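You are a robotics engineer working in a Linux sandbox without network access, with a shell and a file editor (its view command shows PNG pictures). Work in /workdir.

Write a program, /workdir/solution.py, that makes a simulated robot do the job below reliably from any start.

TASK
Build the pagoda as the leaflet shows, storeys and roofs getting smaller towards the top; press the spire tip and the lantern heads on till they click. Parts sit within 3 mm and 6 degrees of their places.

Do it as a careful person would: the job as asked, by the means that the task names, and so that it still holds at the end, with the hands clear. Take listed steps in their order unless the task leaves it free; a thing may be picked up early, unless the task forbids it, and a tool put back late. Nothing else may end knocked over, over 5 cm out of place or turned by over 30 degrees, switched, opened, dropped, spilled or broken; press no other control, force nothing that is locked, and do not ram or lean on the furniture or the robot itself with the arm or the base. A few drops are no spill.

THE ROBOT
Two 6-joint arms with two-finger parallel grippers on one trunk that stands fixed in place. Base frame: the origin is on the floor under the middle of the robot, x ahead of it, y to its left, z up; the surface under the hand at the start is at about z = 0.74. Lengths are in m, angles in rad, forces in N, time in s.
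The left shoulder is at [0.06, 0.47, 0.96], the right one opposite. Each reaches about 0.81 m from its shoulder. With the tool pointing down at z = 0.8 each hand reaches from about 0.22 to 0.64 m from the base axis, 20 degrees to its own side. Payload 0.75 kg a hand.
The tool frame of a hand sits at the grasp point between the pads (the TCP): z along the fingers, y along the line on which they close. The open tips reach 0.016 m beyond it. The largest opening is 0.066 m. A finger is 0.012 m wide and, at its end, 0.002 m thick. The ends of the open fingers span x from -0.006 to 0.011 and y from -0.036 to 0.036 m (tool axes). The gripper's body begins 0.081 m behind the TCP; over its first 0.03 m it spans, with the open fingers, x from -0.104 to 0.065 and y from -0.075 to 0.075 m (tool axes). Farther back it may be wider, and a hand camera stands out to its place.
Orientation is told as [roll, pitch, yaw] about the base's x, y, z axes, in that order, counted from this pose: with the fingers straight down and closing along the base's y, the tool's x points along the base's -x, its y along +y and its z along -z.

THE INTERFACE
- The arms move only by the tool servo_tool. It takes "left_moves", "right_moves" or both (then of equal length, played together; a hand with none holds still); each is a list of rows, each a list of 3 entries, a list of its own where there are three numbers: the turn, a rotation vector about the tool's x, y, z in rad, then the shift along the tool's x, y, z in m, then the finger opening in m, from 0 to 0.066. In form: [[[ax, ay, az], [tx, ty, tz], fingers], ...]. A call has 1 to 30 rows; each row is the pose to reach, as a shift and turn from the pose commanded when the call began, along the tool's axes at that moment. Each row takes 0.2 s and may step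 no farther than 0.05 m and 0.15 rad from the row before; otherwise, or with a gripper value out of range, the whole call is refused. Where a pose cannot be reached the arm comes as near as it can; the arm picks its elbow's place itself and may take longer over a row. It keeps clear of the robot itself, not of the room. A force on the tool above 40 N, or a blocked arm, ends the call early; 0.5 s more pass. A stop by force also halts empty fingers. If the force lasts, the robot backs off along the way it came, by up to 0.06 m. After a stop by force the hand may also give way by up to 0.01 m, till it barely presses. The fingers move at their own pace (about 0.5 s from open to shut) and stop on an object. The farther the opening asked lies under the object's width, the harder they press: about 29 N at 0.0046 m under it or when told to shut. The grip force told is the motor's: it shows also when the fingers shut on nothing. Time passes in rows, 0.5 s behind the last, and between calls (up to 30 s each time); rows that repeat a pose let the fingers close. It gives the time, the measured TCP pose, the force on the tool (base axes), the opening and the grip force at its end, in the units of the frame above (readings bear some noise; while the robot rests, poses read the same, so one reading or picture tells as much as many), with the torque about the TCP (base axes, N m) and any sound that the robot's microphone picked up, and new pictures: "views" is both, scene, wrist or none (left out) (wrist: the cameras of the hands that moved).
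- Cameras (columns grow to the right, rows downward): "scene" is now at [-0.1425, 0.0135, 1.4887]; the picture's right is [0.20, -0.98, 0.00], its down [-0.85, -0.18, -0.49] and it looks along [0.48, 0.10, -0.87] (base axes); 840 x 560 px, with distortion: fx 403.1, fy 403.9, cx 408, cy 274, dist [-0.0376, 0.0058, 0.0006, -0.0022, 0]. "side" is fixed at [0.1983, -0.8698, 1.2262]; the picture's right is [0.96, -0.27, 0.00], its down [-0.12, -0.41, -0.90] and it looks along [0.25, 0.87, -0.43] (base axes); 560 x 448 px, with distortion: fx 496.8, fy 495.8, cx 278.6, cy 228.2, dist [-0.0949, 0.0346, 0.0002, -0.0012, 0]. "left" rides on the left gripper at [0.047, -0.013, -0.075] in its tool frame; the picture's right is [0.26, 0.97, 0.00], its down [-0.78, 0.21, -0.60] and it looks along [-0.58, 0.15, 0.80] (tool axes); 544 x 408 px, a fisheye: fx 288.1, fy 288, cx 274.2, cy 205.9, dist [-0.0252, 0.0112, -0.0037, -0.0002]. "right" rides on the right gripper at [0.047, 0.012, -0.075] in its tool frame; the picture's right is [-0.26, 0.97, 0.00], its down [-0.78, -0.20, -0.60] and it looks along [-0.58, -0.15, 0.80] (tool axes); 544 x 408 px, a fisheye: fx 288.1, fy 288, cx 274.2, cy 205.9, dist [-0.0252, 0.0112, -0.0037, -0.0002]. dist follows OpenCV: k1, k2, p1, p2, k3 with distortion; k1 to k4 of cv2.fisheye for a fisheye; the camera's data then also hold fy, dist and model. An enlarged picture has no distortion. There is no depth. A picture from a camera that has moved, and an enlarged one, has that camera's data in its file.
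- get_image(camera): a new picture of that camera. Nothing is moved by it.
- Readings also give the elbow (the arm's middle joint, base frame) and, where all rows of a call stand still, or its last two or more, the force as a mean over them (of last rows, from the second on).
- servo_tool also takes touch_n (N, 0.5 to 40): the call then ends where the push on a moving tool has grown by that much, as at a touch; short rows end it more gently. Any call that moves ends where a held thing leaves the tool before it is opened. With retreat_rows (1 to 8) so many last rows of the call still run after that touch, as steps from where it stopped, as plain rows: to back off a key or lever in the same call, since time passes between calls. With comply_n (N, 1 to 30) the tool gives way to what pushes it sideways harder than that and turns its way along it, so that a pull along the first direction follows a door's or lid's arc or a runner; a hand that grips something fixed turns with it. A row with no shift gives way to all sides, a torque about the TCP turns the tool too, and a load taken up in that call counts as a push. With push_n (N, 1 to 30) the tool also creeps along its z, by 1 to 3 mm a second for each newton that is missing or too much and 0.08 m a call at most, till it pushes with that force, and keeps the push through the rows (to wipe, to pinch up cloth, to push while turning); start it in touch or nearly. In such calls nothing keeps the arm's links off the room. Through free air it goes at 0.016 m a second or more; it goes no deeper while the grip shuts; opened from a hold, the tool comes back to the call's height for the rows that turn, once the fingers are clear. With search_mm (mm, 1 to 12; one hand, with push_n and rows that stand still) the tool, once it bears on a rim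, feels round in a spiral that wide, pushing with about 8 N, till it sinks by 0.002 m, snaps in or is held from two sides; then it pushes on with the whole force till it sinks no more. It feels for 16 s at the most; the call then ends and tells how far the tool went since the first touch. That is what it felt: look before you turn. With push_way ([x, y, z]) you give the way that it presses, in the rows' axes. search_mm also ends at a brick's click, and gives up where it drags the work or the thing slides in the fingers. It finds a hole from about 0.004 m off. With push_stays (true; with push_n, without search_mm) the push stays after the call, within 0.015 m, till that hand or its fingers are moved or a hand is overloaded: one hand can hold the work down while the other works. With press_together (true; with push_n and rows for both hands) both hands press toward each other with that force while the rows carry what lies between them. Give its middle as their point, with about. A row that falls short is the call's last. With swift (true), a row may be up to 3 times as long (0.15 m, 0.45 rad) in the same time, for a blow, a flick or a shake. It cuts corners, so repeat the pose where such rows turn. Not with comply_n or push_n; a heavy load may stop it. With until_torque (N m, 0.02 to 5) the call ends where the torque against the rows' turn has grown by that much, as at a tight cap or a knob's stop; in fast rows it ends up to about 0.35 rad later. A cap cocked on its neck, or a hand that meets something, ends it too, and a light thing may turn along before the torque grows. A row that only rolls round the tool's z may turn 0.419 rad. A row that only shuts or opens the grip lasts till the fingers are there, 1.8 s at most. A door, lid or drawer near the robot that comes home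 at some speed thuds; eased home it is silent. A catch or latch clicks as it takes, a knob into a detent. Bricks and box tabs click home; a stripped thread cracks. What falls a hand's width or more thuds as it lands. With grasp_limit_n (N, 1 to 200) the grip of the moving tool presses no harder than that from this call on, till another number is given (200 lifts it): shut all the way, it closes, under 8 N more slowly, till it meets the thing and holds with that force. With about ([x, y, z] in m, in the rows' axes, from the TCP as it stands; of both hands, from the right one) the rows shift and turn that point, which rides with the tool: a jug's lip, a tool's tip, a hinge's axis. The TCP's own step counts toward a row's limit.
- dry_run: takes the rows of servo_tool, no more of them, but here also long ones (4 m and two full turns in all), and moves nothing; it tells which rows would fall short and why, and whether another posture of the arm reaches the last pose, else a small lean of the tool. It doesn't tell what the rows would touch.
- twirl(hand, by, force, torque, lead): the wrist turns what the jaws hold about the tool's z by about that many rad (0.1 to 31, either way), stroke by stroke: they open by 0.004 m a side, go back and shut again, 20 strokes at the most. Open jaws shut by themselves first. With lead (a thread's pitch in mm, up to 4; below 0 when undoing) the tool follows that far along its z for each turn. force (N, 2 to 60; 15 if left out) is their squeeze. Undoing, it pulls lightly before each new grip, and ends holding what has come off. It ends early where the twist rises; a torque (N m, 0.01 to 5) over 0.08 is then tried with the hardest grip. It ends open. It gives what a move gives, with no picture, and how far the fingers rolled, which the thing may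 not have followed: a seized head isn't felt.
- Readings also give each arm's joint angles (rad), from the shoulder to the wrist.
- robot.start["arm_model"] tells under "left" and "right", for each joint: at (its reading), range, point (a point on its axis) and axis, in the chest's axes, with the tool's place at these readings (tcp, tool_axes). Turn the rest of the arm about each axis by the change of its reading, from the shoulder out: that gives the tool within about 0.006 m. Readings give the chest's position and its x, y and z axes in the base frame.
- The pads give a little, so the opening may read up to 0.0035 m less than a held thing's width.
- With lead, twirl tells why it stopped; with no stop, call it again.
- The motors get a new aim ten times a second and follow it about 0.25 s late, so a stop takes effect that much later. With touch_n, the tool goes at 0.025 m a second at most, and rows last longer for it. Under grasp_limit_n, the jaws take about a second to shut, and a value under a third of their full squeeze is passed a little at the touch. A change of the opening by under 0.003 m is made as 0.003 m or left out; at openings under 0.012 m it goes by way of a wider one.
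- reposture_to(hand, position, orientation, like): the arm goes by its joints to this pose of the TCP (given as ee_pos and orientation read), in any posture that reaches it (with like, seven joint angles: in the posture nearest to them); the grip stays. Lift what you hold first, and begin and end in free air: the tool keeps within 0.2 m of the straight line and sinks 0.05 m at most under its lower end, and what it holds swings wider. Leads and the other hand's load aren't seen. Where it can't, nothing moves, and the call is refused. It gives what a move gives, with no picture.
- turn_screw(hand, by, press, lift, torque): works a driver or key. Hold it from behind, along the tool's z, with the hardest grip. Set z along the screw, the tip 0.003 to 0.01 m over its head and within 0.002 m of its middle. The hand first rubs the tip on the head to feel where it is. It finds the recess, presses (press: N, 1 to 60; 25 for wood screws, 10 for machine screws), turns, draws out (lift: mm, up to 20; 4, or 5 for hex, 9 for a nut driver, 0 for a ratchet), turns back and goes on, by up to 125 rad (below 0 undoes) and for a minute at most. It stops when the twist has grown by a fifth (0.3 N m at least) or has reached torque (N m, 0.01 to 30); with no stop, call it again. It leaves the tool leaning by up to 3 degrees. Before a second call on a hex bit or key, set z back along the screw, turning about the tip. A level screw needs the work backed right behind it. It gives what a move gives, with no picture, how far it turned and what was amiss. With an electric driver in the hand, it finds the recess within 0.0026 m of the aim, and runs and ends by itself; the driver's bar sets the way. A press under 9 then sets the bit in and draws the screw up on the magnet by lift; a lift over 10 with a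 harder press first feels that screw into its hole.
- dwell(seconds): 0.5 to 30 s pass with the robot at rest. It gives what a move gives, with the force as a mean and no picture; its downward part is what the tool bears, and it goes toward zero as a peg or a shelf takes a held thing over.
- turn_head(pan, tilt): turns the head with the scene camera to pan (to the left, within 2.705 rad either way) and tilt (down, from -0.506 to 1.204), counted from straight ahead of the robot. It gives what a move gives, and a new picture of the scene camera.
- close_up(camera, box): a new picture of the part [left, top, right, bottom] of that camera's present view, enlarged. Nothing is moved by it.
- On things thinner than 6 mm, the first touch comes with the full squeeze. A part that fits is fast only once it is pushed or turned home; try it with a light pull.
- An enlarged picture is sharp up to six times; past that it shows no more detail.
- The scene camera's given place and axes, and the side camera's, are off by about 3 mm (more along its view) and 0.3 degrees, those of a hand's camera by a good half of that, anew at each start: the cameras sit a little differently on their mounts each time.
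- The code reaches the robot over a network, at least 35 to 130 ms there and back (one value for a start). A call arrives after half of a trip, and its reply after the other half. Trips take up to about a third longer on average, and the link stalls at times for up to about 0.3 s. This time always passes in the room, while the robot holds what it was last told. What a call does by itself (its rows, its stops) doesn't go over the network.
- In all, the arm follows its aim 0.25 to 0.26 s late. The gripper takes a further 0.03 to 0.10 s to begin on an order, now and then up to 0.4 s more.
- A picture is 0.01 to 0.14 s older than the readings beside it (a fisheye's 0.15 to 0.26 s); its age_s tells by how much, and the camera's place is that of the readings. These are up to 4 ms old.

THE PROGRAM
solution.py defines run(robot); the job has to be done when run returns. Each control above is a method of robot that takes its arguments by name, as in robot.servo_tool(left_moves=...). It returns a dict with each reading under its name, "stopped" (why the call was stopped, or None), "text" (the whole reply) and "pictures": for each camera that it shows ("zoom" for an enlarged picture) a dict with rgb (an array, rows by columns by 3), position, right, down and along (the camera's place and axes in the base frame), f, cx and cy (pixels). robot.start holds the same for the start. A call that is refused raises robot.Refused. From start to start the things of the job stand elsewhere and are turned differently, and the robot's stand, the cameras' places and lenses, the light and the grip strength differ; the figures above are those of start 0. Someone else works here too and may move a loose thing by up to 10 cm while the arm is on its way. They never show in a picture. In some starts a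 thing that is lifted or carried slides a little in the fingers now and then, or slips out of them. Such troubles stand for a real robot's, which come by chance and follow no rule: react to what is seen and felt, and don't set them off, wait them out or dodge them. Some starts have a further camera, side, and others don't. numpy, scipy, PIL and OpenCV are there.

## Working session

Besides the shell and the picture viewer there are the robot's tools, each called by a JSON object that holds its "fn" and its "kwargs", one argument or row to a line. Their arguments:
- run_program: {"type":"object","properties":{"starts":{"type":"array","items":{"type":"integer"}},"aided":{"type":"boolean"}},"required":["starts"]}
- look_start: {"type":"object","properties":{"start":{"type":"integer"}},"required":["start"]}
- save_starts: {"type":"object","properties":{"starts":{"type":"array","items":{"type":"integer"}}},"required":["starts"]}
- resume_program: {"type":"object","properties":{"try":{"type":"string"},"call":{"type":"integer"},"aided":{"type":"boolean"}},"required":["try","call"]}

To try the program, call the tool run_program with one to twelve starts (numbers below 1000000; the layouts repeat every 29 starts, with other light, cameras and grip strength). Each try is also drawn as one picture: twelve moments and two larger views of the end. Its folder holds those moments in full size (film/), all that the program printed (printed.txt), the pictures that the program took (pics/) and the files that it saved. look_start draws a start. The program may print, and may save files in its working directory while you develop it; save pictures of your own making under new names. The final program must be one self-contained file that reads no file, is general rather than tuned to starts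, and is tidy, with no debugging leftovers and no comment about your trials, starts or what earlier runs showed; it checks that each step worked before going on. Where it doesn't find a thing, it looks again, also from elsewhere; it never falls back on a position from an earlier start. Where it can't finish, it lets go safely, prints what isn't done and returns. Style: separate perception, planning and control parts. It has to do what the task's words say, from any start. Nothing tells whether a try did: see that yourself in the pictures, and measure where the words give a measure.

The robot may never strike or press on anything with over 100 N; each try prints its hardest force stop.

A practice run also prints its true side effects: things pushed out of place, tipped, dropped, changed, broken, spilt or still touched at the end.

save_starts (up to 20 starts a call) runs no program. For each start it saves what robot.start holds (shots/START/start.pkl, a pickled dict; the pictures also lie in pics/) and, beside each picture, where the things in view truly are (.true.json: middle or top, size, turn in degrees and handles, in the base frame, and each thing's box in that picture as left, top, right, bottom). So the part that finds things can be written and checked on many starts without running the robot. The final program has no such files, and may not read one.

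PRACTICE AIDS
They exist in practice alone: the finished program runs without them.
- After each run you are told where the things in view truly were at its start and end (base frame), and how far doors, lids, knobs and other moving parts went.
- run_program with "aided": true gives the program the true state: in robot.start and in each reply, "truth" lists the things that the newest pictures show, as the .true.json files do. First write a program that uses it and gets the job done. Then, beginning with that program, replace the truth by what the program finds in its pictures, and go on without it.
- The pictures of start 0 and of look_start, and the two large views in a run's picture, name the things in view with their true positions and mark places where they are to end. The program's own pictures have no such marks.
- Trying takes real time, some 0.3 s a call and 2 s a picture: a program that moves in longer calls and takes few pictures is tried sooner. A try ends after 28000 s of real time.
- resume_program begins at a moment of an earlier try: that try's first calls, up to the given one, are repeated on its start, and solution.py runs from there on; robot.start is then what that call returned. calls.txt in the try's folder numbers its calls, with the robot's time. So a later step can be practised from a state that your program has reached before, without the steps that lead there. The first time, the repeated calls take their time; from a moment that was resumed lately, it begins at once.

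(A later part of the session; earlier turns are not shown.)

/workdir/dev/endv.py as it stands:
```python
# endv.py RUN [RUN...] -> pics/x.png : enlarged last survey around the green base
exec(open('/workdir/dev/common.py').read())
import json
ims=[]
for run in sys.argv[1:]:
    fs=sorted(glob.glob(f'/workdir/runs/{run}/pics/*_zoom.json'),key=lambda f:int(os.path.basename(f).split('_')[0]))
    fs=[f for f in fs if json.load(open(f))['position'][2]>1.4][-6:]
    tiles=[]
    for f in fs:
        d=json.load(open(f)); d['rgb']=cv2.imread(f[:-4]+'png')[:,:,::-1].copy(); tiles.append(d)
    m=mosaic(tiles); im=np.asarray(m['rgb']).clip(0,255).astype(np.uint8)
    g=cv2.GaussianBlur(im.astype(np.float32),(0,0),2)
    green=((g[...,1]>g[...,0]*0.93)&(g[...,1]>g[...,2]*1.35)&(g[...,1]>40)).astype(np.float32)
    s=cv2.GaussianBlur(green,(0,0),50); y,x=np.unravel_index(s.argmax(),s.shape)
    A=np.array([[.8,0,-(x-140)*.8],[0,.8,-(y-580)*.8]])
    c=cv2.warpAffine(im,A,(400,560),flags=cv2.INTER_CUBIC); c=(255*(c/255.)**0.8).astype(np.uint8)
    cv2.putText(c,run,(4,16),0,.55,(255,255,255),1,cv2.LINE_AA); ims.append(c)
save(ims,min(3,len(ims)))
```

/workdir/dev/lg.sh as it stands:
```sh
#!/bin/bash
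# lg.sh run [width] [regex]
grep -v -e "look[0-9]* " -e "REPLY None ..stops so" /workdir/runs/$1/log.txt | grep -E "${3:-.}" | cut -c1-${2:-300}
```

{"fn": "run_program", "kwargs": {
  "starts": [207,176,177,184,185,191,201]
}}

```text
start 207: the program ran to its end; ended at 1832 s after 1054 calls; force stops 0; side effects: none; picture: runs/041_start207/film.png
truly, at the start (base frame, m): pagoda base middle [0.435, 0.126, 0.76], turned -1.0 degrees; stone stairs middle [0.336, -0.087, 0.761], turned 71.0 degrees; first storey middle [0.55, -0.22, 0.758], turned -90.0 degrees; first roof middle [0.574, 0.327, 0.762], turned -85.0 degrees; second storey middle [0.475, -0.05, 0.758], turned -90.0 degrees; second roof middle [0.436, 0.312, 0.762], turned -85.0 degrees; third storey middle [0.614, -0.304, 0.752], turned 77.0 degrees; third roof middle [0.572, 0.473, 0.762], turned -85.0 degrees; fourth storey middle [0.645, -0.177, 0.752], turned 25.0 degrees; fourth roof middle [0.349, 0.455, 0.762], turned -85.0 degrees; fifth storey middle [0.58, -0.104, 0.758], turned 7.0 degrees; fifth roof middle [0.459, 0.464, 0.765], turned -85.0 degrees; spire middle [0.475, -0.225, 0.777], turned -90.0 degrees; spire ring middle [0.517, -0.102, 0.752], turned -84.0 degrees; spire ring middle [0.383, -0.123, 0.752], turned -179.0 degrees; spire ring middle [0.394, -0.198, 0.752], turned 3.0 degrees
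truly, at the end (base frame, m): pagoda base middle [0.435, 0.127, 0.76], turned -1.0 degrees; stone stairs middle [0.434, 0.096, 0.761], turned -1.0 degrees; first storey middle [0.435, 0.151, 0.784], turned 179.0 degrees; first roof middle [0.435, 0.152, 0.804], turned -91.0 degrees; second storey middle [0.435, 0.152, 0.821], turned -1.0 degrees; second roof middle [0.435, 0.151, 0.842], turned 179.0 degrees; third storey middle [0.435, 0.152, 0.859], turned 179.0 degrees; third roof middle [0.435, 0.152, 0.879], turned -91.0 degrees; fourth storey middle [0.435, 0.152, 0.896], turned -1.0 degrees; fourth roof middle [0.435, 0.152, 0.916], turned 179.0 degrees; fifth storey middle [0.436, 0.152, 0.933], turned 89.0 degrees; fifth roof middle [0.436, 0.152, 0.956], turned 179.0 degrees; spire middle [0.435, 0.152, 0.99], turned -139.0 degrees; spire ring middle [0.436, 0.152, 1.005], turned 21.0 degrees; spire ring middle [0.436, 0.151, 0.981], turned -126.0 degrees; spire ring middle [0.436, 0.152, 0.993], turned -23.0 degrees
Trouble: the roof 2 isn't as it was.
The pagoda is built.
calls 1054 looks 183 real 2309s cpu 281s

start 176: the program ran to its end; ended at 2203 s after 1129 calls; force stops 0; side effects: none; picture: runs/041_start176/film.png
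truly, at the start (base frame, m): pagoda base middle [0.417, 0.104, 0.76], turned -88.0 degrees; stone stairs middle [0.4, -0.108, 0.761], turned 5.0 degrees; first storey middle [0.55, -0.22, 0.758], turned -90.0 degrees; first roof middle [0.555, 0.327, 0.762], turned -99.0 degrees; second storey middle [0.475, -0.05, 0.758], turned -90.0 degrees; second roof middle [0.407, 0.286, 0.762], turned 95.0 degrees; third storey middle [0.509, -0.132, 0.758], turned 72.0 degrees; third roof middle [0.592, 0.471, 0.762], turned -157.0 degrees; fourth storey middle [0.55, -0.05, 0.758], turned -90.0 degrees; fourth roof middle [0.343, 0.458, 0.762], turned -90.0 degrees; fifth storey middle [0.689, -0.179, 0.752], turned 113.0 degrees; fifth roof middle [0.436, 0.497, 0.765], turned 90.0 degrees; spire middle [0.475, -0.225, 0.777], turned -90.0 degrees; spire ring middle [0.351, -0.1, 0.752], turned 120.0 degrees; spire ring middle [0.407, -0.049, 0.752], turned 92.0 degrees; spire ring middle [0.374, -0.298, 0.746], turned -72.0 degrees
truly, at the end (base frame, m): pagoda base middle [0.417, 0.105, 0.76], turned -88.0 degrees; stone stairs middle [0.386, 0.104, 0.761], turned -88.0 degrees; first storey middle [0.442, 0.105, 0.784], turned -88.0 degrees; first roof middle [0.442, 0.105, 0.804], turned -88.0 degrees; second storey middle [0.442, 0.105, 0.821], turned 2.0 degrees; second roof middle [0.442, 0.105, 0.842], turned -178.0 degrees; third storey middle [0.442, 0.105, 0.859], turned -88.0 degrees; third roof middle [0.442, 0.105, 0.879], turned -88.0 degrees; fourth storey middle [0.442, 0.105, 0.896], turned 92.0 degrees; fourth roof middle [0.443, 0.105, 0.916], turned 92.0 degrees; fifth storey middle [0.442, 0.105, 0.933], turned -88.0 degrees; fifth roof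 middle [0.442, 0.105, 0.956], turned -88.0 degrees; spire middle [0.442, 0.106, 0.99], turned -142.0 degrees; spire ring middle [0.441, 0.106, 0.993], turned -174.0 degrees; spire ring middle [0.442, 0.105, 0.981], turned 98.0 degrees; spire ring middle [0.441, 0.105, 1.005], turned -39.0 degrees
Trouble: the left arm was stopped: stopped in row 16 (left hand): the held thing left the tool; the commanded pose is now the measured one.
Trouble: the storey 1 can't be found.
Trouble: the fingers didn't close on the roof 1.
Trouble: the roof 2 isn't as it was.
Trouble: the left arm was stopped: stopped in row 7 (left hand): the held thing left the tool; the commanded pose is now the measured one.
The pagoda is built.
calls 1129 looks 198 real 2764s cpu 494s

start 177: the program ran to its end; ended at 1821 s after 1035 calls; force stops 0; side effects: none; picture: runs/041_start177/film.png
truly, at the start (base frame, m): pagoda base middle [0.398, 0.116, 0.76], turned 10.0 degrees; stone stairs middle [0.362, -0.052, 0.761], turned 131.0 degrees; first storey middle [0.564, -0.206, 0.758], turned -90.0 degrees; first roof middle [0.557, 0.312, 0.762], turned -90.0 degrees; second storey middle [0.493, -0.059, 0.758], turned 80.0 degrees; second roof middle [0.35, 0.303, 0.762], turned 32.0 degrees; third storey middle [0.6, -0.303, 0.752], turned -114.0 degrees; third roof middle [0.567, 0.458, 0.762], turned -90.0 degrees; fourth storey middle [0.564, -0.036, 0.758], turned -90.0 degrees; fourth roof middle [0.351, 0.472, 0.762], turned 20.0 degrees; fifth storey middle [0.674, -0.116, 0.752], turned 144.0 degrees; fifth roof middle [0.453, 0.458, 0.765], turned -90.0 degrees; spire middle [0.489, -0.211, 0.777], turned -90.0 degrees; spire ring middle [0.414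, -0.036, 0.752], turned -90.0 degrees; spire ring middle [0.43, -0.111, 0.752], turned 43.0 degrees; spire ring middle [0.491, -0.132, 0.752], turned -165.0 degrees
truly, at the end (base frame, m): pagoda base middle [0.398, 0.116, 0.76], turned 10.0 degrees; stone stairs middle [0.404, 0.086, 0.761], turned 10.0 degrees; first storey middle [0.393, 0.14, 0.784], turned -170.0 degrees; first roof middle [0.394, 0.141, 0.804], turned 10.0 degrees; second storey middle [0.394, 0.141, 0.821], turned -170.0 degrees; second roof middle [0.394, 0.141, 0.842], turned 100.0 degrees; third storey middle [0.394, 0.141, 0.859], turned 10.0 degrees; third roof middle [0.394, 0.141, 0.879], turned -170.0 degrees; fourth storey middle [0.394, 0.141, 0.896], turned 100.0 degrees; fourth roof middle [0.394, 0.141, 0.916], turned 10.0 degrees; fifth storey middle [0.394, 0.142, 0.933], turned -170.0 degrees; fifth roof middle [0.394, 0.142, 0.956], turned -80.0 degrees; spire middle [0.394, 0.141, 0.99], turned -127.0 degrees; spire ring middle [0.395, 0.141, 0.993], turned -94.0 degrees; spire ring middle [0.394, 0.141, 0.981], turned -42.0 degrees; spire ring middle [0.395, 0.141, 1.005], turned 151.0 degrees
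Trouble: the stairs isn't as it was.
The pagoda is built.
calls 1035 looks 182 real 2293s cpu 272s

start 184: the program ran to its end; ended at 1527 s after 988 calls; force stops 0; side effects: none; picture: runs/041_start184/film.png
truly, at the start (base frame, m): pagoda base middle [0.373, 0.177, 0.76], turned -105.0 degrees; stone stairs middle [0.28, 0.0, 0.761], turned -90.0 degrees; first storey middle [0.642, -0.12, 0.752], turned 180.0 degrees; first roof middle [0.506, 0.369, 0.762], turned -94.0 degrees; second storey middle [0.425, 0.0, 0.758], turned -90.0 degrees; second roof middle [0.367, 0.376, 0.762], turned -94.0 degrees; third storey middle [0.473, -0.256, 0.752], turned 73.0 degrees; third roof middle [0.556, 0.514, 0.762], turned -90.0 degrees; fourth storey middle [0.5, -0.025, 0.758], turned -99.0 degrees; fourth roof middle [0.315, 0.501, 0.762], turned -34.0 degrees; fifth storey middle [0.52, -0.104, 0.758], turned -12.0 degrees; fifth roof middle [0.44, 0.541, 0.765], turned 122.0 degrees; spire middle [0.425, -0.175, 0.777], turned -90.0 degrees; spire ring middle [0.359, -0.023, 0.752], turned 153.0 degrees; spire ring middle [0.263, -0.178, 0.752], turned 108.0 degrees; spire ring middle [0.313, -0.117, 0.752], turned 165.0 degrees
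truly, at the end (base frame, m): pagoda base middle [0.373, 0.176, 0.76], turned -104.0 degrees; stone stairs middle [0.344, 0.184, 0.761], turned -104.0 degrees; first storey middle [0.397, 0.17, 0.784], turned -15.0 degrees; first roof middle [0.397, 0.17, 0.804], turned -104.0 degrees; second storey middle [0.397, 0.169, 0.821], turned 76.0 degrees; second roof middle [0.397, 0.169, 0.842], turned 166.0 degrees; third storey middle [0.397, 0.169, 0.859], turned -14.0 degrees; third roof middle [0.397, 0.17, 0.879], turned 166.0 degrees; fourth storey middle [0.398, 0.17, 0.896], turned -14.0 degrees; fourth roof middle [0.398, 0.17, 0.916], turned -104.0 degrees; fifth storey middle [0.398, 0.169, 0.933], turned 76.0 degrees; fifth roof middle [0.397, 0.169, 0.956], turned 76.0 degrees; spire middle [0.397, 0.17, 0.99], turned -173.0 degrees; spire ring middle [0.397, 0.17, 0.981], turned 38.0 degrees; spire ring middle [0.397, 0.17, 1.005], turned 50.0 degrees; spire ring middle [0.397, 0.17, 0.993], turned 153.0 degrees
The pagoda is built.
calls 988 looks 176 real 2052s cpu 209s

start 185: the program ran to its end; ended at 1521 s after 971 calls; force stops 0; side effects: none; picture: runs/041_start185/film.png
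truly, at the start (base frame, m): pagoda base middle [0.413, 0.086, 0.76], turned 79.0 degrees; stone stairs middle [0.356, -0.114, 0.761], turned -7.0 degrees; first storey middle [0.55, -0.27, 0.758], turned -90.0 degrees; first roof middle [0.568, 0.28, 0.762], turned -89.0 degrees; second storey middle [0.475, -0.1, 0.758], turned -90.0 degrees; second roof middle [0.429, 0.273, 0.762], turned -89.0 degrees; third storey middle [0.475, -0.185, 0.758], turned -90.0 degrees; third roof middle [0.599, 0.421, 0.762], turned 17.0 degrees; fourth storey middle [0.676, -0.213, 0.752], turned 69.0 degrees; fourth roof middle [0.358, 0.435, 0.762], turned 160.0 degrees; fifth storey middle [0.551, -0.138, 0.758], turned -89.0 degrees; fifth roof middle [0.461, 0.424, 0.765], turned -89.0 degrees; spire middle [0.475, -0.275, 0.777], turned -90.0 degrees; spire ring middle [0.4, -0.1, 0.752], turned -90.0 degrees; spire ring middle [0.384, -0.162, 0.752], turned 166.0 degrees; spire ring middle [0.487, -0.346, 0.746], turned 122.0 degrees
truly, at the end (base frame, m): pagoda base middle [0.334, 0.076, 0.76], turned 81.0 degrees; stone stairs middle [0.364, 0.071, 0.761], turned 81.0 degrees; first storey middle [0.309, 0.079, 0.784], turned -99.0 degrees; first roof middle [0.309, 0.079, 0.804], turned -99.0 degrees; second storey middle [0.309, 0.079, 0.821], turned -9.0 degrees; second roof middle [0.309, 0.08, 0.842], turned -99.0 degrees; third storey middle [0.309, 0.079, 0.859], turned -99.0 degrees; third roof middle [0.309, 0.079, 0.879], turned 81.0 degrees; fourth storey middle [0.309, 0.079, 0.896], turned 81.0 degrees; fourth roof middle [0.309, 0.079, 0.916], turned 171.0 degrees; fifth storey middle [0.31, 0.079, 0.933], turned -9.0 degrees; fifth roof middle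 [0.31, 0.079, 0.956], turned -9.0 degrees; spire middle [0.31, 0.079, 0.99], turned 92.0 degrees; spire ring middle [0.31, 0.079, 0.993], turned -119.0 degrees; spire ring middle [0.31, 0.079, 0.981], turned 111.0 degrees; spire ring middle [0.311, 0.08, 1.005], turned 82.0 degrees
Trouble: the base isn't as it was.
The pagoda is built.
calls 971 looks 163 real 2044s cpu 187s

start 191: the program ran to its end; ended at 1313 s after 932 calls; force stops 0; side effects: none; picture: runs/041_start191/film.png
truly, at the start (base frame, m): pagoda base middle [0.374, 0.255, 0.76], turned -93.0 degrees; stone stairs middle [0.273, 0.081, 0.761], turned -83.0 degrees; first storey middle [0.511, -0.044, 0.758], turned -11.0 degrees; first roof middle [0.515, 0.446, 0.762], turned 0.0 degrees; second storey middle [0.425, 0.1, 0.758], turned -90.0 degrees; second roof middle [0.321, 0.44, 0.762], turned -100.0 degrees; third storey middle [0.425, 0.015, 0.758], turned -90.0 degrees; third roof middle [0.519, 0.59, 0.762], turned -94.0 degrees; fourth storey middle [0.498, 0.042, 0.758], turned -103.0 degrees; fourth roof middle [0.296, 0.623, 0.762], turned -73.0 degrees; fifth storey middle [0.618, -0.032, 0.752], turned -140.0 degrees; fifth roof middle [0.405, 0.599, 0.765], turned -94.0 degrees; spire middle [0.425, -0.075, 0.777], turned -90.0 degrees; spire ring middle [0.35, 0.1, 0.752], turned -90.0 degrees; spire ring middle [0.371, 0.045, 0.752], turned 96.0 degrees; spire ring middle [0.35, -0.01, 0.752], turned -90.0 degrees
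truly, at the end (base frame, m): pagoda base middle [0.375, 0.255, 0.76], turned -93.0 degrees; stone stairs middle [0.344, 0.257, 0.761], turned -93.0 degrees; first storey middle [0.4, 0.254, 0.784], turned 87.0 degrees; first roof middle [0.399, 0.254, 0.804], turned -3.0 degrees; second storey middle [0.399, 0.254, 0.821], turned -93.0 degrees; second roof middle [0.399, 0.254, 0.842], turned -93.0 degrees; third storey middle [0.399, 0.254, 0.859], turned 87.0 degrees; third roof middle [0.4, 0.254, 0.879], turned -93.0 degrees; fourth storey middle [0.4, 0.254, 0.896], turned 87.0 degrees; fourth roof middle [0.4, 0.253, 0.916], turned -93.0 degrees; fifth storey middle [0.4, 0.253, 0.933], turned -93.0 degrees; fifth roof middle [0.399, 0.253, 0.956], turned 177.0 degrees; spire middle [0.399, 0.253, 0.99], turned -104.0 degrees; spire ring middle [0.399, 0.253, 1.005], turned 34.0 degrees; spire ring middle [0.399, 0.253, 0.981], turned 100.0 degrees; spire ring middle [0.399, 0.253, 0.993], turned -24.0 degrees
Trouble: the left arm was stopped: stopped in row 6 (left hand): the held thing left the tool; the commanded pose is now the measured one.
The pagoda is built.
calls 932 looks 172 real 1919s cpu 209s

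start 201: the program ran to its end; ended at 1672 s after 1019 calls; force stops 0; side effects: none; picture: runs/041_start201/film.png
truly, at the start (base frame, m): pagoda base middle [0.424, 0.065, 0.76], turned -95.0 degrees; stone stairs middle [0.355, -0.14, 0.761], turned -1.0 degrees; first storey middle [0.715, -0.231, 0.752], turned 58.0 degrees; first roof middle [0.56, 0.25, 0.762], turned -92.0 degrees; second storey middle [0.475, -0.1, 0.758], turned -90.0 degrees; second roof middle [0.421, 0.251, 0.762], turned -92.0 degrees; third storey middle [0.483, -0.355, 0.752], turned -17.0 degrees; third roof middle [0.66, 0.409, 0.757], turned -155.0 degrees; fourth storey middle [0.55, -0.1, 0.758], turned -90.0 degrees; fourth roof middle [0.334, 0.442, 0.762], turned 169.0 degrees; fifth storey middle [0.545, -0.172, 0.758], turned 23.0 degrees; fifth roof middle [0.517, 0.484, 0.759], turned 177.0 degrees; spire middle [0.475, -0.275, 0.777], turned -90.0 degrees; spire ring middle [0.304, -0.356, 0.746], turned -123.0 degrees; spire ring middle [0.4, -0.155, 0.752], turned -90.0 degrees; spire ring middle [0.445, -0.292, 0.752], turned -3.0 degrees
truly, at the end (base frame, m): pagoda base middle [0.423, 0.065, 0.76], turned -95.0 degrees; stone stairs middle [0.392, 0.068, 0.761], turned -95.0 degrees; first storey middle [0.448, 0.063, 0.784], turned 85.0 degrees; first roof middle [0.448, 0.063, 0.804], turned -95.0 degrees; second storey middle [0.448, 0.063, 0.821], turned -5.0 degrees; second roof middle [0.448, 0.063, 0.842], turned -5.0 degrees; third storey middle [0.447, 0.063, 0.859], turned -94.0 degrees; third roof middle [0.447, 0.063, 0.879], turned 176.0 degrees; fourth storey middle [0.447, 0.063, 0.896], turned -4.0 degrees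; fourth roof middle [0.448, 0.064, 0.916], turned -94.0 degrees; fifth storey middle [0.448, 0.064, 0.933], turned -4.0 degrees; fifth roof middle [0.448, 0.064, 0.956], turned 86.0 degrees; spire middle [0.449, 0.064, 0.99], turned 9.0 degrees; spire ring middle [0.449, 0.064, 0.993], turned -25.0 degrees; spire ring middle [0.449, 0.065, 1.005], turned -163.0 degrees; spire ring middle [0.449, 0.064, 0.981], turned -87.0 degrees
The pagoda is built.
calls 1019 looks 175 real 2323s cpu 249s
```

```bash
cd /workdir; sed -i 's/-(x-140)\*.8\],\[0,.8,-(y-580)\*.8/-(x-290)*.55],[0,.55,-(y-580)*.55/; s/A=np.array(\[\[.8,0/A=np.array([[.55,0/; s/(400,560)/(290,400)/; s/min(3,len/min(4,len/' dev/endv.py; python dev/endv.py 041_start{207,176,177,184,185,191,201}; cp pics/x.png pics/y.png; for r in 207 176 177 185 191; do echo == $r; dev/lg.sh 041_start$r 170 'PRINT|PICK|PUT|MOUNT|SEARCH|ENTER|RECONS|SURVEY|STRAI|WAY' | grep -B1 -A6 'PRINT Trouble' ; done; dev/lg.sh 041_start207 200 | grep -A8 'PICK tip' | head -24
```

```text
== 207
[ 415   937] PICK roof 2 left [435. 314. 786.] lean0 o35 q[-0.39  0.49  1.87  0.    0.79 -0.48] 
[ 417   944] PRINT Trouble: the roof 2 isn't as it was.
[ 427   962]   ENTER roof 2 scene [397 354 764] tilt 1 0.92
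[ 427   962] SURVEY missing [] 3s
[ 427   963] PICK roof 2 left [401. 355. 791.] lean1 o48 q[-0.32  0.37  2.06 -0.02  0.71 -0.41] 
[ 440   986] MOUNT roof 2 left [431. 149. 867.] lean0 o35 q[-0.71  0.57  1.39 -0.    1.18  0.87] 
[ 457  1032] PICK storey 3 right [ 613. -302.  763.] lean15 o57 q[ 0.34  0.89  1.19 -0.19  0.85  0.68] 
[ 469  1053] PUT_DOWN storey 3 right [299.  41. 763.] lean15 o57 q[ 1.14  0.82  1.33 -0.04  0.72  0.12] 
== 176
[ 339   767] MOUNT roof 1 left [444. 100. 829.] lean0 o35 q[-0.77  0.77  1.15  0.    1.22  0.78] 
[ 342   780] PRINT Trouble: the left arm was stopped: stopped in row 16 (left hand): the held thing left the tool; the commanded pose is now the measured one.
[ 353   813]   ENTER roof 1 scene [465 107 787] tilt 3 0.53
[ 353   815]   ENTER roof 1 scene [450 104 802] tilt 11 0.87
[ 353   815]   RECONSIDERED roof 1 scene [450 104 802] tilt 3 -> 11 0.87
[ 353   828] SURVEY missing ['storey 1'] 32s
[ 353   828] SEARCH storey 1
[ 396  1280] PRINT Trouble: the storey 1 can't be found.
[ 406  1302] SURVEY missing [] 2s
[ 406  1303] PICK roof 1 left [451. 104. 835.] lean4 o48 q[-0.77  0.74  1.2   0.04  1.15 -0.8 ] 
[ 419  1327] PRINT Trouble: the fingers didn't close on the roof 1.
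[ 429  1342] SURVEY missing [] 2s
[ 429  1343] PICK storey 2 right [468. -52. 763.] lean45 o62 q[ 1.    0.89  1.4  -1.13  0.72 -1.29] 
[ 443  1365] MOUNT storey 2 right [445.  94. 826.] lean45 o62 q[0.83 1.04 0.85 0.76 0.79 1.95] 
[ 461  1412] PICK roof 2 left [410. 280. 785.] lean0 o35 q[-0.5   0.47  1.9  -0.    0.77  0.99] 
[ 464  1423] PRINT Trouble: the roof 2 isn't as it was.
[ 474  1439]   ENTER roof 2 scene [481 340 763] tilt 1 0.93
[ 474  1439] SURVEY missing [] 2s
[ 474  1439] PICK roof 2 left [485. 340. 790.] lean1 o48 q[-0.29  0.57  1.69 -0.02  0.88 -0.34] 
[ 486  1458] MOUNT roof 2 left [448. 103. 867.] lean0 o35 q[-0.76  0.73  1.11  0.    1.3  -0.78] 
[ 487  1460] PRINT Trouble: the left arm was stopped: stopped in row 7 (left hand): the held thing left the tool; the commanded pose is now the measured one.
[ 498  1476]   ENTER roof 2 scene [469 272 763] tilt 1 0.93
[ 498  1476] SURVEY missing [] 3s
[ 498  1476] PICK roof 2 left [470. 269. 790.] lean1 o48 q[-0.45  0.6   1.63 -0.02  0.91  1.08] 
[ 510  1496] MOUNT roof 2 left [448. 103. 867.] lean0 o35 q[-0.76  0.73  1.1   0.    1.31 -0.78] 
[ 529  1534] PICK storey 3 right [ 515. -136.  768.] lean0 o57 q[0.63 0.99 0.94 0.   1.21 0.96] 
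[ 543  1554] PUT_DOWN storey 3 right [332. -48. 768.] lean0 o57 q[ 1.    0.77  1.39  0.    0.98 -0.84] 
== 177
[  13   128] PICK stairs right [369. -54. 779.] lean0 o43 q[ 0.93  0.8   1.29 -0.    1.06  0.22] 
[  16   158] PRINT Trouble: the stairs isn't as it was.
[  26   180]   ENTER stairs scene [386 -78 761] tilt 0 0.79
[  26   180] SURVEY missing [] 3s
[  26   182] PICK stairs right [389. -76. 779.] lean0 o56 q[ 0.88  0.78  1.32 -0.    1.04  0.14] 
[  38   219] PUT_DOWN stairs right [295.  37. 773.] lean0 o43 q[ 1.14  0.96  0.99 -0.    1.19  1.66] 
[  51   248] PICK stairs left [297.  37. 773.] lean0 o56 q[-1.07  0.74  1.43  0.    0.97 -0.55] 
[  64   278] MOUNT stairs left [408.  79. 780.] lean0 o43 q[-0.84  0.82  1.25  0.    1.07  0.55] 
== 185
[  26   160] MOUNT stairs left [434.  79. 775.] lean30 o43 q[-0.93  0.71  1.6   0.71  0.55  1.84] 
[  30   178] PRINT Trouble: the base isn't as it was.
[  41   208]   ENTER base scene [335 73 760] tilt 0 0.88
[  41   209] SURVEY missing [] 3s
[  41   213] PUT_DOWN stairs left [348. 250. 775.] lean29 o56 q[-0.43  0.59  1.85 -0.47  1.08 -0.65] 
[  62   256] SURVEY missing [] 2s
[  62   256] PICK stairs left [337. 243. 779.] lean0 o56 q[-0.69  0.4   2.07 -0.    0.67  1.93] 
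[  75   287] MOUNT stairs left [370.  67. 779.] lean0 o43 q[-0.92  0.76  1.35  0.01  1.02 -0.76] 
== 191
[ 314   666] MOUNT storey 1 left [401. 253. 793.] lean1 o66 q[-0.56  0.47  1.86 -0.01  0.82 -0.52] 
[ 315   672] PRINT Trouble: the left arm was stopped: stopped in row 6 (left hand): the held thing left the tool; the commanded pose is now the measured one.
[ 326   690]   ENTER storey 1 scene [291 102 758] tilt 0 0.97
[ 326   690] SURVEY missing [] 3s
[ 326   690] PICK storey 1 left [292.  98. 769.] lean0 o66 q[-1.01  0.6   1.72  0.    0.82  0.3 ] 
[ 346   724] SURVEY missing [] 2s
[ 346   724] MOUNT storey 1 left [403. 253. 793.] lean0 o66 q[-0.56  0.47  1.86 -0.    0.81 -0.51] 
[ 363   757] PICK roof 1 left [516. 445. 788.] lean0 o35 q[-0.05  0.61  1.63 -0.01  0.91 -0.05] 
[ 964  2033] PICK tip right [ 468. -277.  760.] lean33 o24 q[ 0.23  0.84  1.41  0.52  1.26 -0.06] MAKESHIFT skew 0
[ 972  2043]   approach up [-2.4 0.5 -3.5] [-0.5 0.2 0.6] n 3 tilt [-0.2 -0.0 -0.1]
[ 975  2046]   grasp w-1.4 [0.8 -0.7 0.3 -0.1 0.4 -0.1]
[ 976  2067] PUT_DOWN tip right [369. -54. 769.] lean15 o42 q[ 0.84  0.9   1.15  0.24  1.22 -2.13] 
[ 983  2099]   lower [0.1 0.6 -9.5]2 [0.6 1.1 -6.7]6 [0.5 0.9 -6.7]9 tilt [0.2 -0.3 -0.1]
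[ 987  2105] RECOVER
[ 997  2120] SURVEY missing [] 2s
[ 997  2122] PICK tip left [361. -52. 765.] lean44 o29 q[-1.24  0.93  1.31  1.06  0.72 -1.74] 
[1006  2145]   approach up [5.6 -3.9 -4.0] [2.3 -1.1 -0.7] [0.6 -0.0 0.6] n 3 tilt [-0.2 0.1 -0.1]
[1009  2148]   grasp w-1.4 [-0.2 1.0 0.3 -0.4 -0.1 0.1]
[1010  2151] MOUNT tip left [ 420.  155. 1027.] lean45 o29 q[-0.96  0.12  1.73  0.79  0.94  1.82] 
[1020  2204]   approach up [0.1 -0.2 -0.2] n 3 tilt [-0.1 -0.0 -0.2]
[1030  2245]   lower [0.0 0.3 -15.9]3 [0.4 0.6 -13.0]3 [-0.2 -0.1 -11.2]4 [-0.1 -0.6 -10.1]4 [-0.2 -1.8 -9.9]4 [-0.7 0.6 -9.7]4 [-0.7 1.0 -9.3]6 [-0.2 0.6 -8.1]9 [0.4 -0.0 -6.5]10 [0.6 -0.9 -6.1]13 ti
[1032  2253] REPLY None ['heard: snap']
[1038  2281]   press y45 x1 [-0.97 0.11 1.75 0.80 0.88 1.82] [-0.1 0.5 1.1]12 [-0.8 1.2 -2.3]13* [-0.8 1.2 -2.3]13* [-0.6 0.6 -2.3]14* [-0.2 -0.2 -2.4]17* [0.1 -0.3 -2.5]18* [0.6 0.5 -2.7]9* [0.3 0.9 
[1038  2281]   push_on True pin in part [0.2 -1.3 11.7] tilt 0
```

View /workdir/pics/y.png

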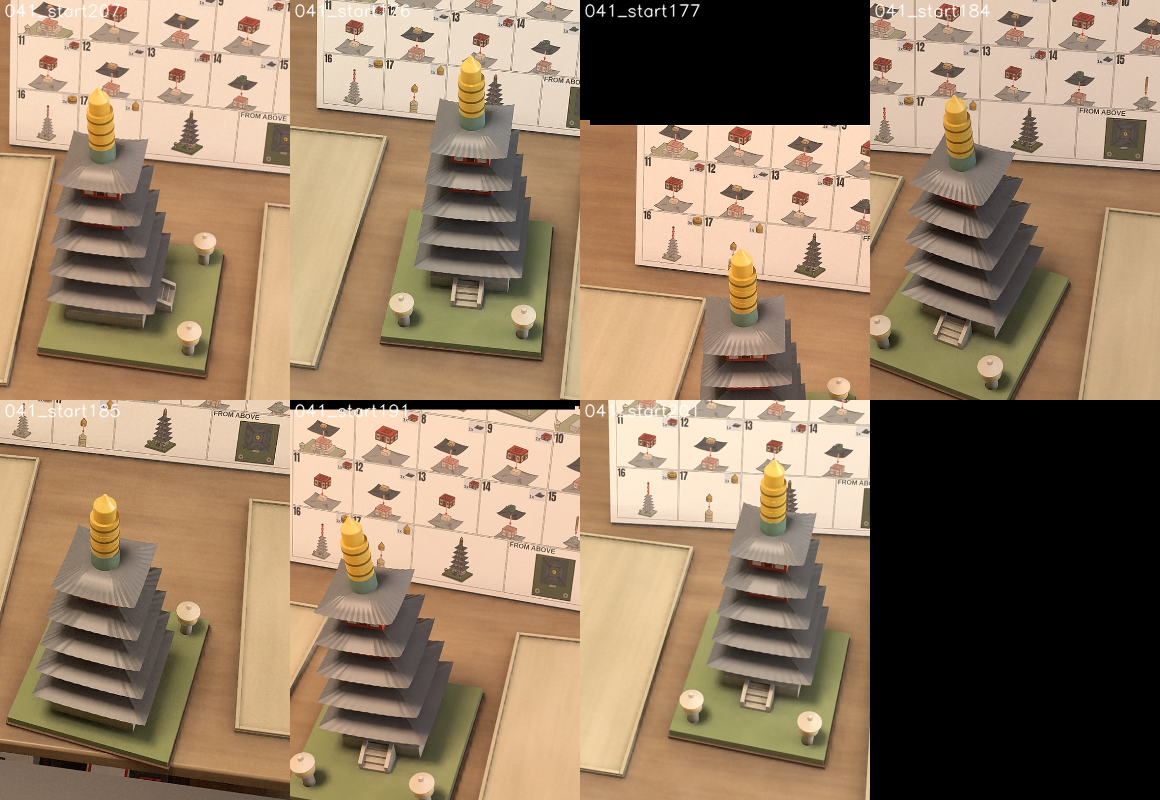

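```bash
cd /workdir && rng(){ awk -v a=$2 -v b=$3 '{n=substr($0,2,4)+0} n>=a && n<=b' runs/$1/log.txt | cut -c1-${4:-330}; }; rng 041_start176 339 429 600 | sed -E 's/(parts tray|roof tray|leaflet|ring .|head .|post .|stairs|spire|tip|roof [2-5]|storey [2-5]) [0-9][^,]*,? ?//g' | cut -c1-200
```

```text
[ 339   767] MOUNT roof 1 left [444. 100. 829.] lean0 o35 q[-0.77  0.77  1.15  0.    1.22  0.78] 
[ 341   775]   look59 left f288 0.7s x1: storey 1 0.81/124/1.2/s1, roof 1 0.79/85/0.5/s5, base 0.89/48/0.2/s0, head 1 NO, ring 3 NO, 
[ 342   780] REPLY stopped in row 16 (left hand): the held thing left the tool; the commanded pose is now the measured one ['stopped in row 16 (left hand): the held thing left the tool; the commanded 
[ 342   780] PRINT Trouble: the left arm was stopped: stopped in row 16 (left hand): the held thing left the tool; the commanded pose is now the measured one.
[ 342   780] RECOVER
[ 353   796]   look60 scene f1552 0.7s x1: base 0.73/256/0.4/s0, storey 1 NO, 
[ 353   796]   look61 scene f1552 0.6s x1: base 0.58/324/0.4/s0, 
[ 353   813]   ENTER roof 1 scene [465 107 787] tilt 3 0.53
[ 353   815]   ENTER roof 1 scene [450 104 802] tilt 11 0.87
[ 353   815]   RECONSIDERED roof 1 scene [450 104 802] tilt 3 -> 11 0.87
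[ 353   828] SURVEY missing ['storey 1'] 32s
[ 353   828] SEARCH storey 1
[ 356   856]   look62 left f288 0.4s x1: roof 1 0.91/89/7.6/s11, base 0.76/16/0.1/s0, 
[ 358   888]   look63 left f288 0.3s x1: roof 1 0.88/64/1.1/s1, base 0.76/60/0.4/s1, 
[ 360   923]   look64 left f288 0.6s x1: base 0.76/140/0.2/s0, roof 1 0.87/74/0.4/s2, 
[ 362   953]   look65 left f288 0.5s x1: base 0.65/171/0.6/s1, roof 1 0.81/133/0.4/s1, post 1 NO, 
[ 364   989]   look66 left f288 0.3s x1: 
[ 370  1030]   look67 right f288 0.5s x1: base 0.75/100/0.8/s2, post 2 NO, 
[ 375  1072]   look68 left f288 0.2s x1: 
[ 380  1113]   look69 right f288 0.6s x1: base 0.70/168/0.5/s2, roof 1 0.73/129/0.3/s1, 
[ 385  1158]   look70 left f288 0.3s x1: base 0.73/38/0.4/s1, 
[ 390  1200]   look71 right f288 0.3s x1: 
[ 394  1236]   look72 left f288 0.4s x1: base 0.65/21/0.4/s1, 
[ 396  1265]   look73 left f288 0.2s x1: 
[ 396  1280] PRINT Trouble: the storey 1 can't be found.
[ 396  1280] RECOVER
[ 406  1302]   look74 scene f1552 0.6s x1: base 0.89/211/0.3/s0, roof 1 0.88/139/0.6/s1, 
[ 406  1302]   seat storey 1 [0.1 -0.6 1.8] tilt 1.3 truth err None
[ 406  1302] SURVEY missing [] 2s
[ 406  1303] PICK roof 1 left [451. 104. 835.] lean4 o48 q[-0.77  0.74  1.2   0.04  1.15 -0.8 ] 
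[ 409  1312]   look75 left f288 0.5s x1: roof 1 0.92/111/0.8/s1, base 0.83/20/0.0/s0, 
[ 411  1318]   look76 left f288 0.4s x1: roof 1 0.86/106/0.3/s2, base 0.85/16/0.1/s0, 
[ 414  1320]   approach up [-0.0 -0.4 -3.7] [-0.1 -0.4 0.1] n 3 tilt [0.1 -0.0 -0.2]
[ 419  1327] PRINT Trouble: the fingers didn't close on the roof 1.
[ 419  1327] RECOVER
[ 429  1341]   look77 scene f1552 0.6s x1: base 0.84/211/0.3/s0, roof 1 NO, storey 1 NO, 
[ 429  1341]   seat roof 1 [0.7 -1.0 1.7] tilt 0.5 truth err None
[ 429  1342]   look78 scene f1552 0.6s x1: base 0.87/205/0.4/s0, roof 1 0.92/139/0.8/s1, 
[ 429  1342] SURVEY missing [] 2s
[ 429  1343] PICK storey 2 right [468. -52. 763.] lean45 o62 q[ 1.    0.89  1.4  -1.13  0.72 -1.29] 
```

```bash
cd /workdir && sed -n 215,250p src/s2_perception.py; grep -n -A12 '^def peaks' src/*.py; grep -n -A6 '^def rectangle' src/*.py
```

```text
def upside_down(view, width, pose):
    """Whether the door that a storey at this pose shows has its white lintel below."""
    face = max(pose @ spin(2, np.arange(4) * np.pi / 2), key=lambda each: each[:3, 1] @ each[:3, 3])
    door = np.array([[[x * width, -width / 2, z * MM] for x in (-0.05, 0, 0.05)] for z in range(3, 22)])
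    light = lookup(view.rgb, view.pixels(apply(face, door)))[..., 1].mean(1)
    return light[-6:].max() < min(0.6 * light[:6].max(), 2.2 * np.median(light))


class Belief:
    """A Kalman filter over a tree of poses: arms, cameras and things, each given relative to its parent.

    The six states of an arm are the errors of its joint readings; all other nodes have a small step as state.
    """

    def __init__(self):
        self.parent, self.local, self.slot = {}, {}, {}
        self.readings, self.offsets = {}, {}
        self.cov = np.zeros((0, 0))

    def put(self, name, parent, local, cov):
        """Sets a node anew, independent of all others."""
        if name not in self.slot:
            self.slot[name] = slice(len(self.cov), len(self.cov) + 6)
            self.cov = np.pad(self.cov, (0, 6))
        self.parent[name], self.local[name], slot = parent, local, self.slot[name]
        self.cov[slot], self.cov[:, slot] = 0, 0
        self.cov[slot, slot] = cov

    def saved(self):
        return dict(self.local), {side: offsets.copy() for side, offsets in self.offsets.items()}, self.cov.copy()

    def restore(self, saved):
        self.local, self.offsets, self.cov = saved

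    def read_joints(self, side, q):
        self.readings[side] = q
src/s2_perception.py:316:def peaks(places, scores, spacing, count):
src/s2_perception.py-317-    """The best places, no two of them nearer than a spacing."""
src/s2_perception.py-318-    found = []
src/s2_perception.py-319-    while len(scores) and len(found) < count:
src/s2_perception.py-320-        found.append(places[scores.argmax()])
src/s2_perception.py-321-        apart = norm(places - found[-1], axis=1) > spacing
src/s2_perception.py-322-        places, scores = places[apart], scores[apart]
src/s2_perception.py-323-    return found
src/s2_perception.py-324-
src/s2_perception.py-325-
src/s2_perception.py-326-def likeness(hues, clipped, colours, leeway):
src/s2_perception.py-327-    """For each pixel, how much it looks like one of these materials. A clipped channel leaves the hues less sure."""
src/s2_perception.py-328-    slack = OVERSHOOT * (clipped[..., :2] + clipped[..., 1:])
src/s1_models.py:5:def rectangle(width, depth, z, y=0.0, x=0.0):
src/s1_models.py-6-    return np.array([[x + a * width / 2, y + b * depth / 2, z] for a, b in ((-1, -1), (1, -1), (1, 1), (-1, 1))])
src/s1_models.py-7-
src/s1_models.py-8-
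src/s1_models.py-9-class Shape:
src/s1_models.py-10-    """A rigid thing: samples of its edges, cones that give outlines, and convex solids that fill it.
src/s1_models.py-11-
```

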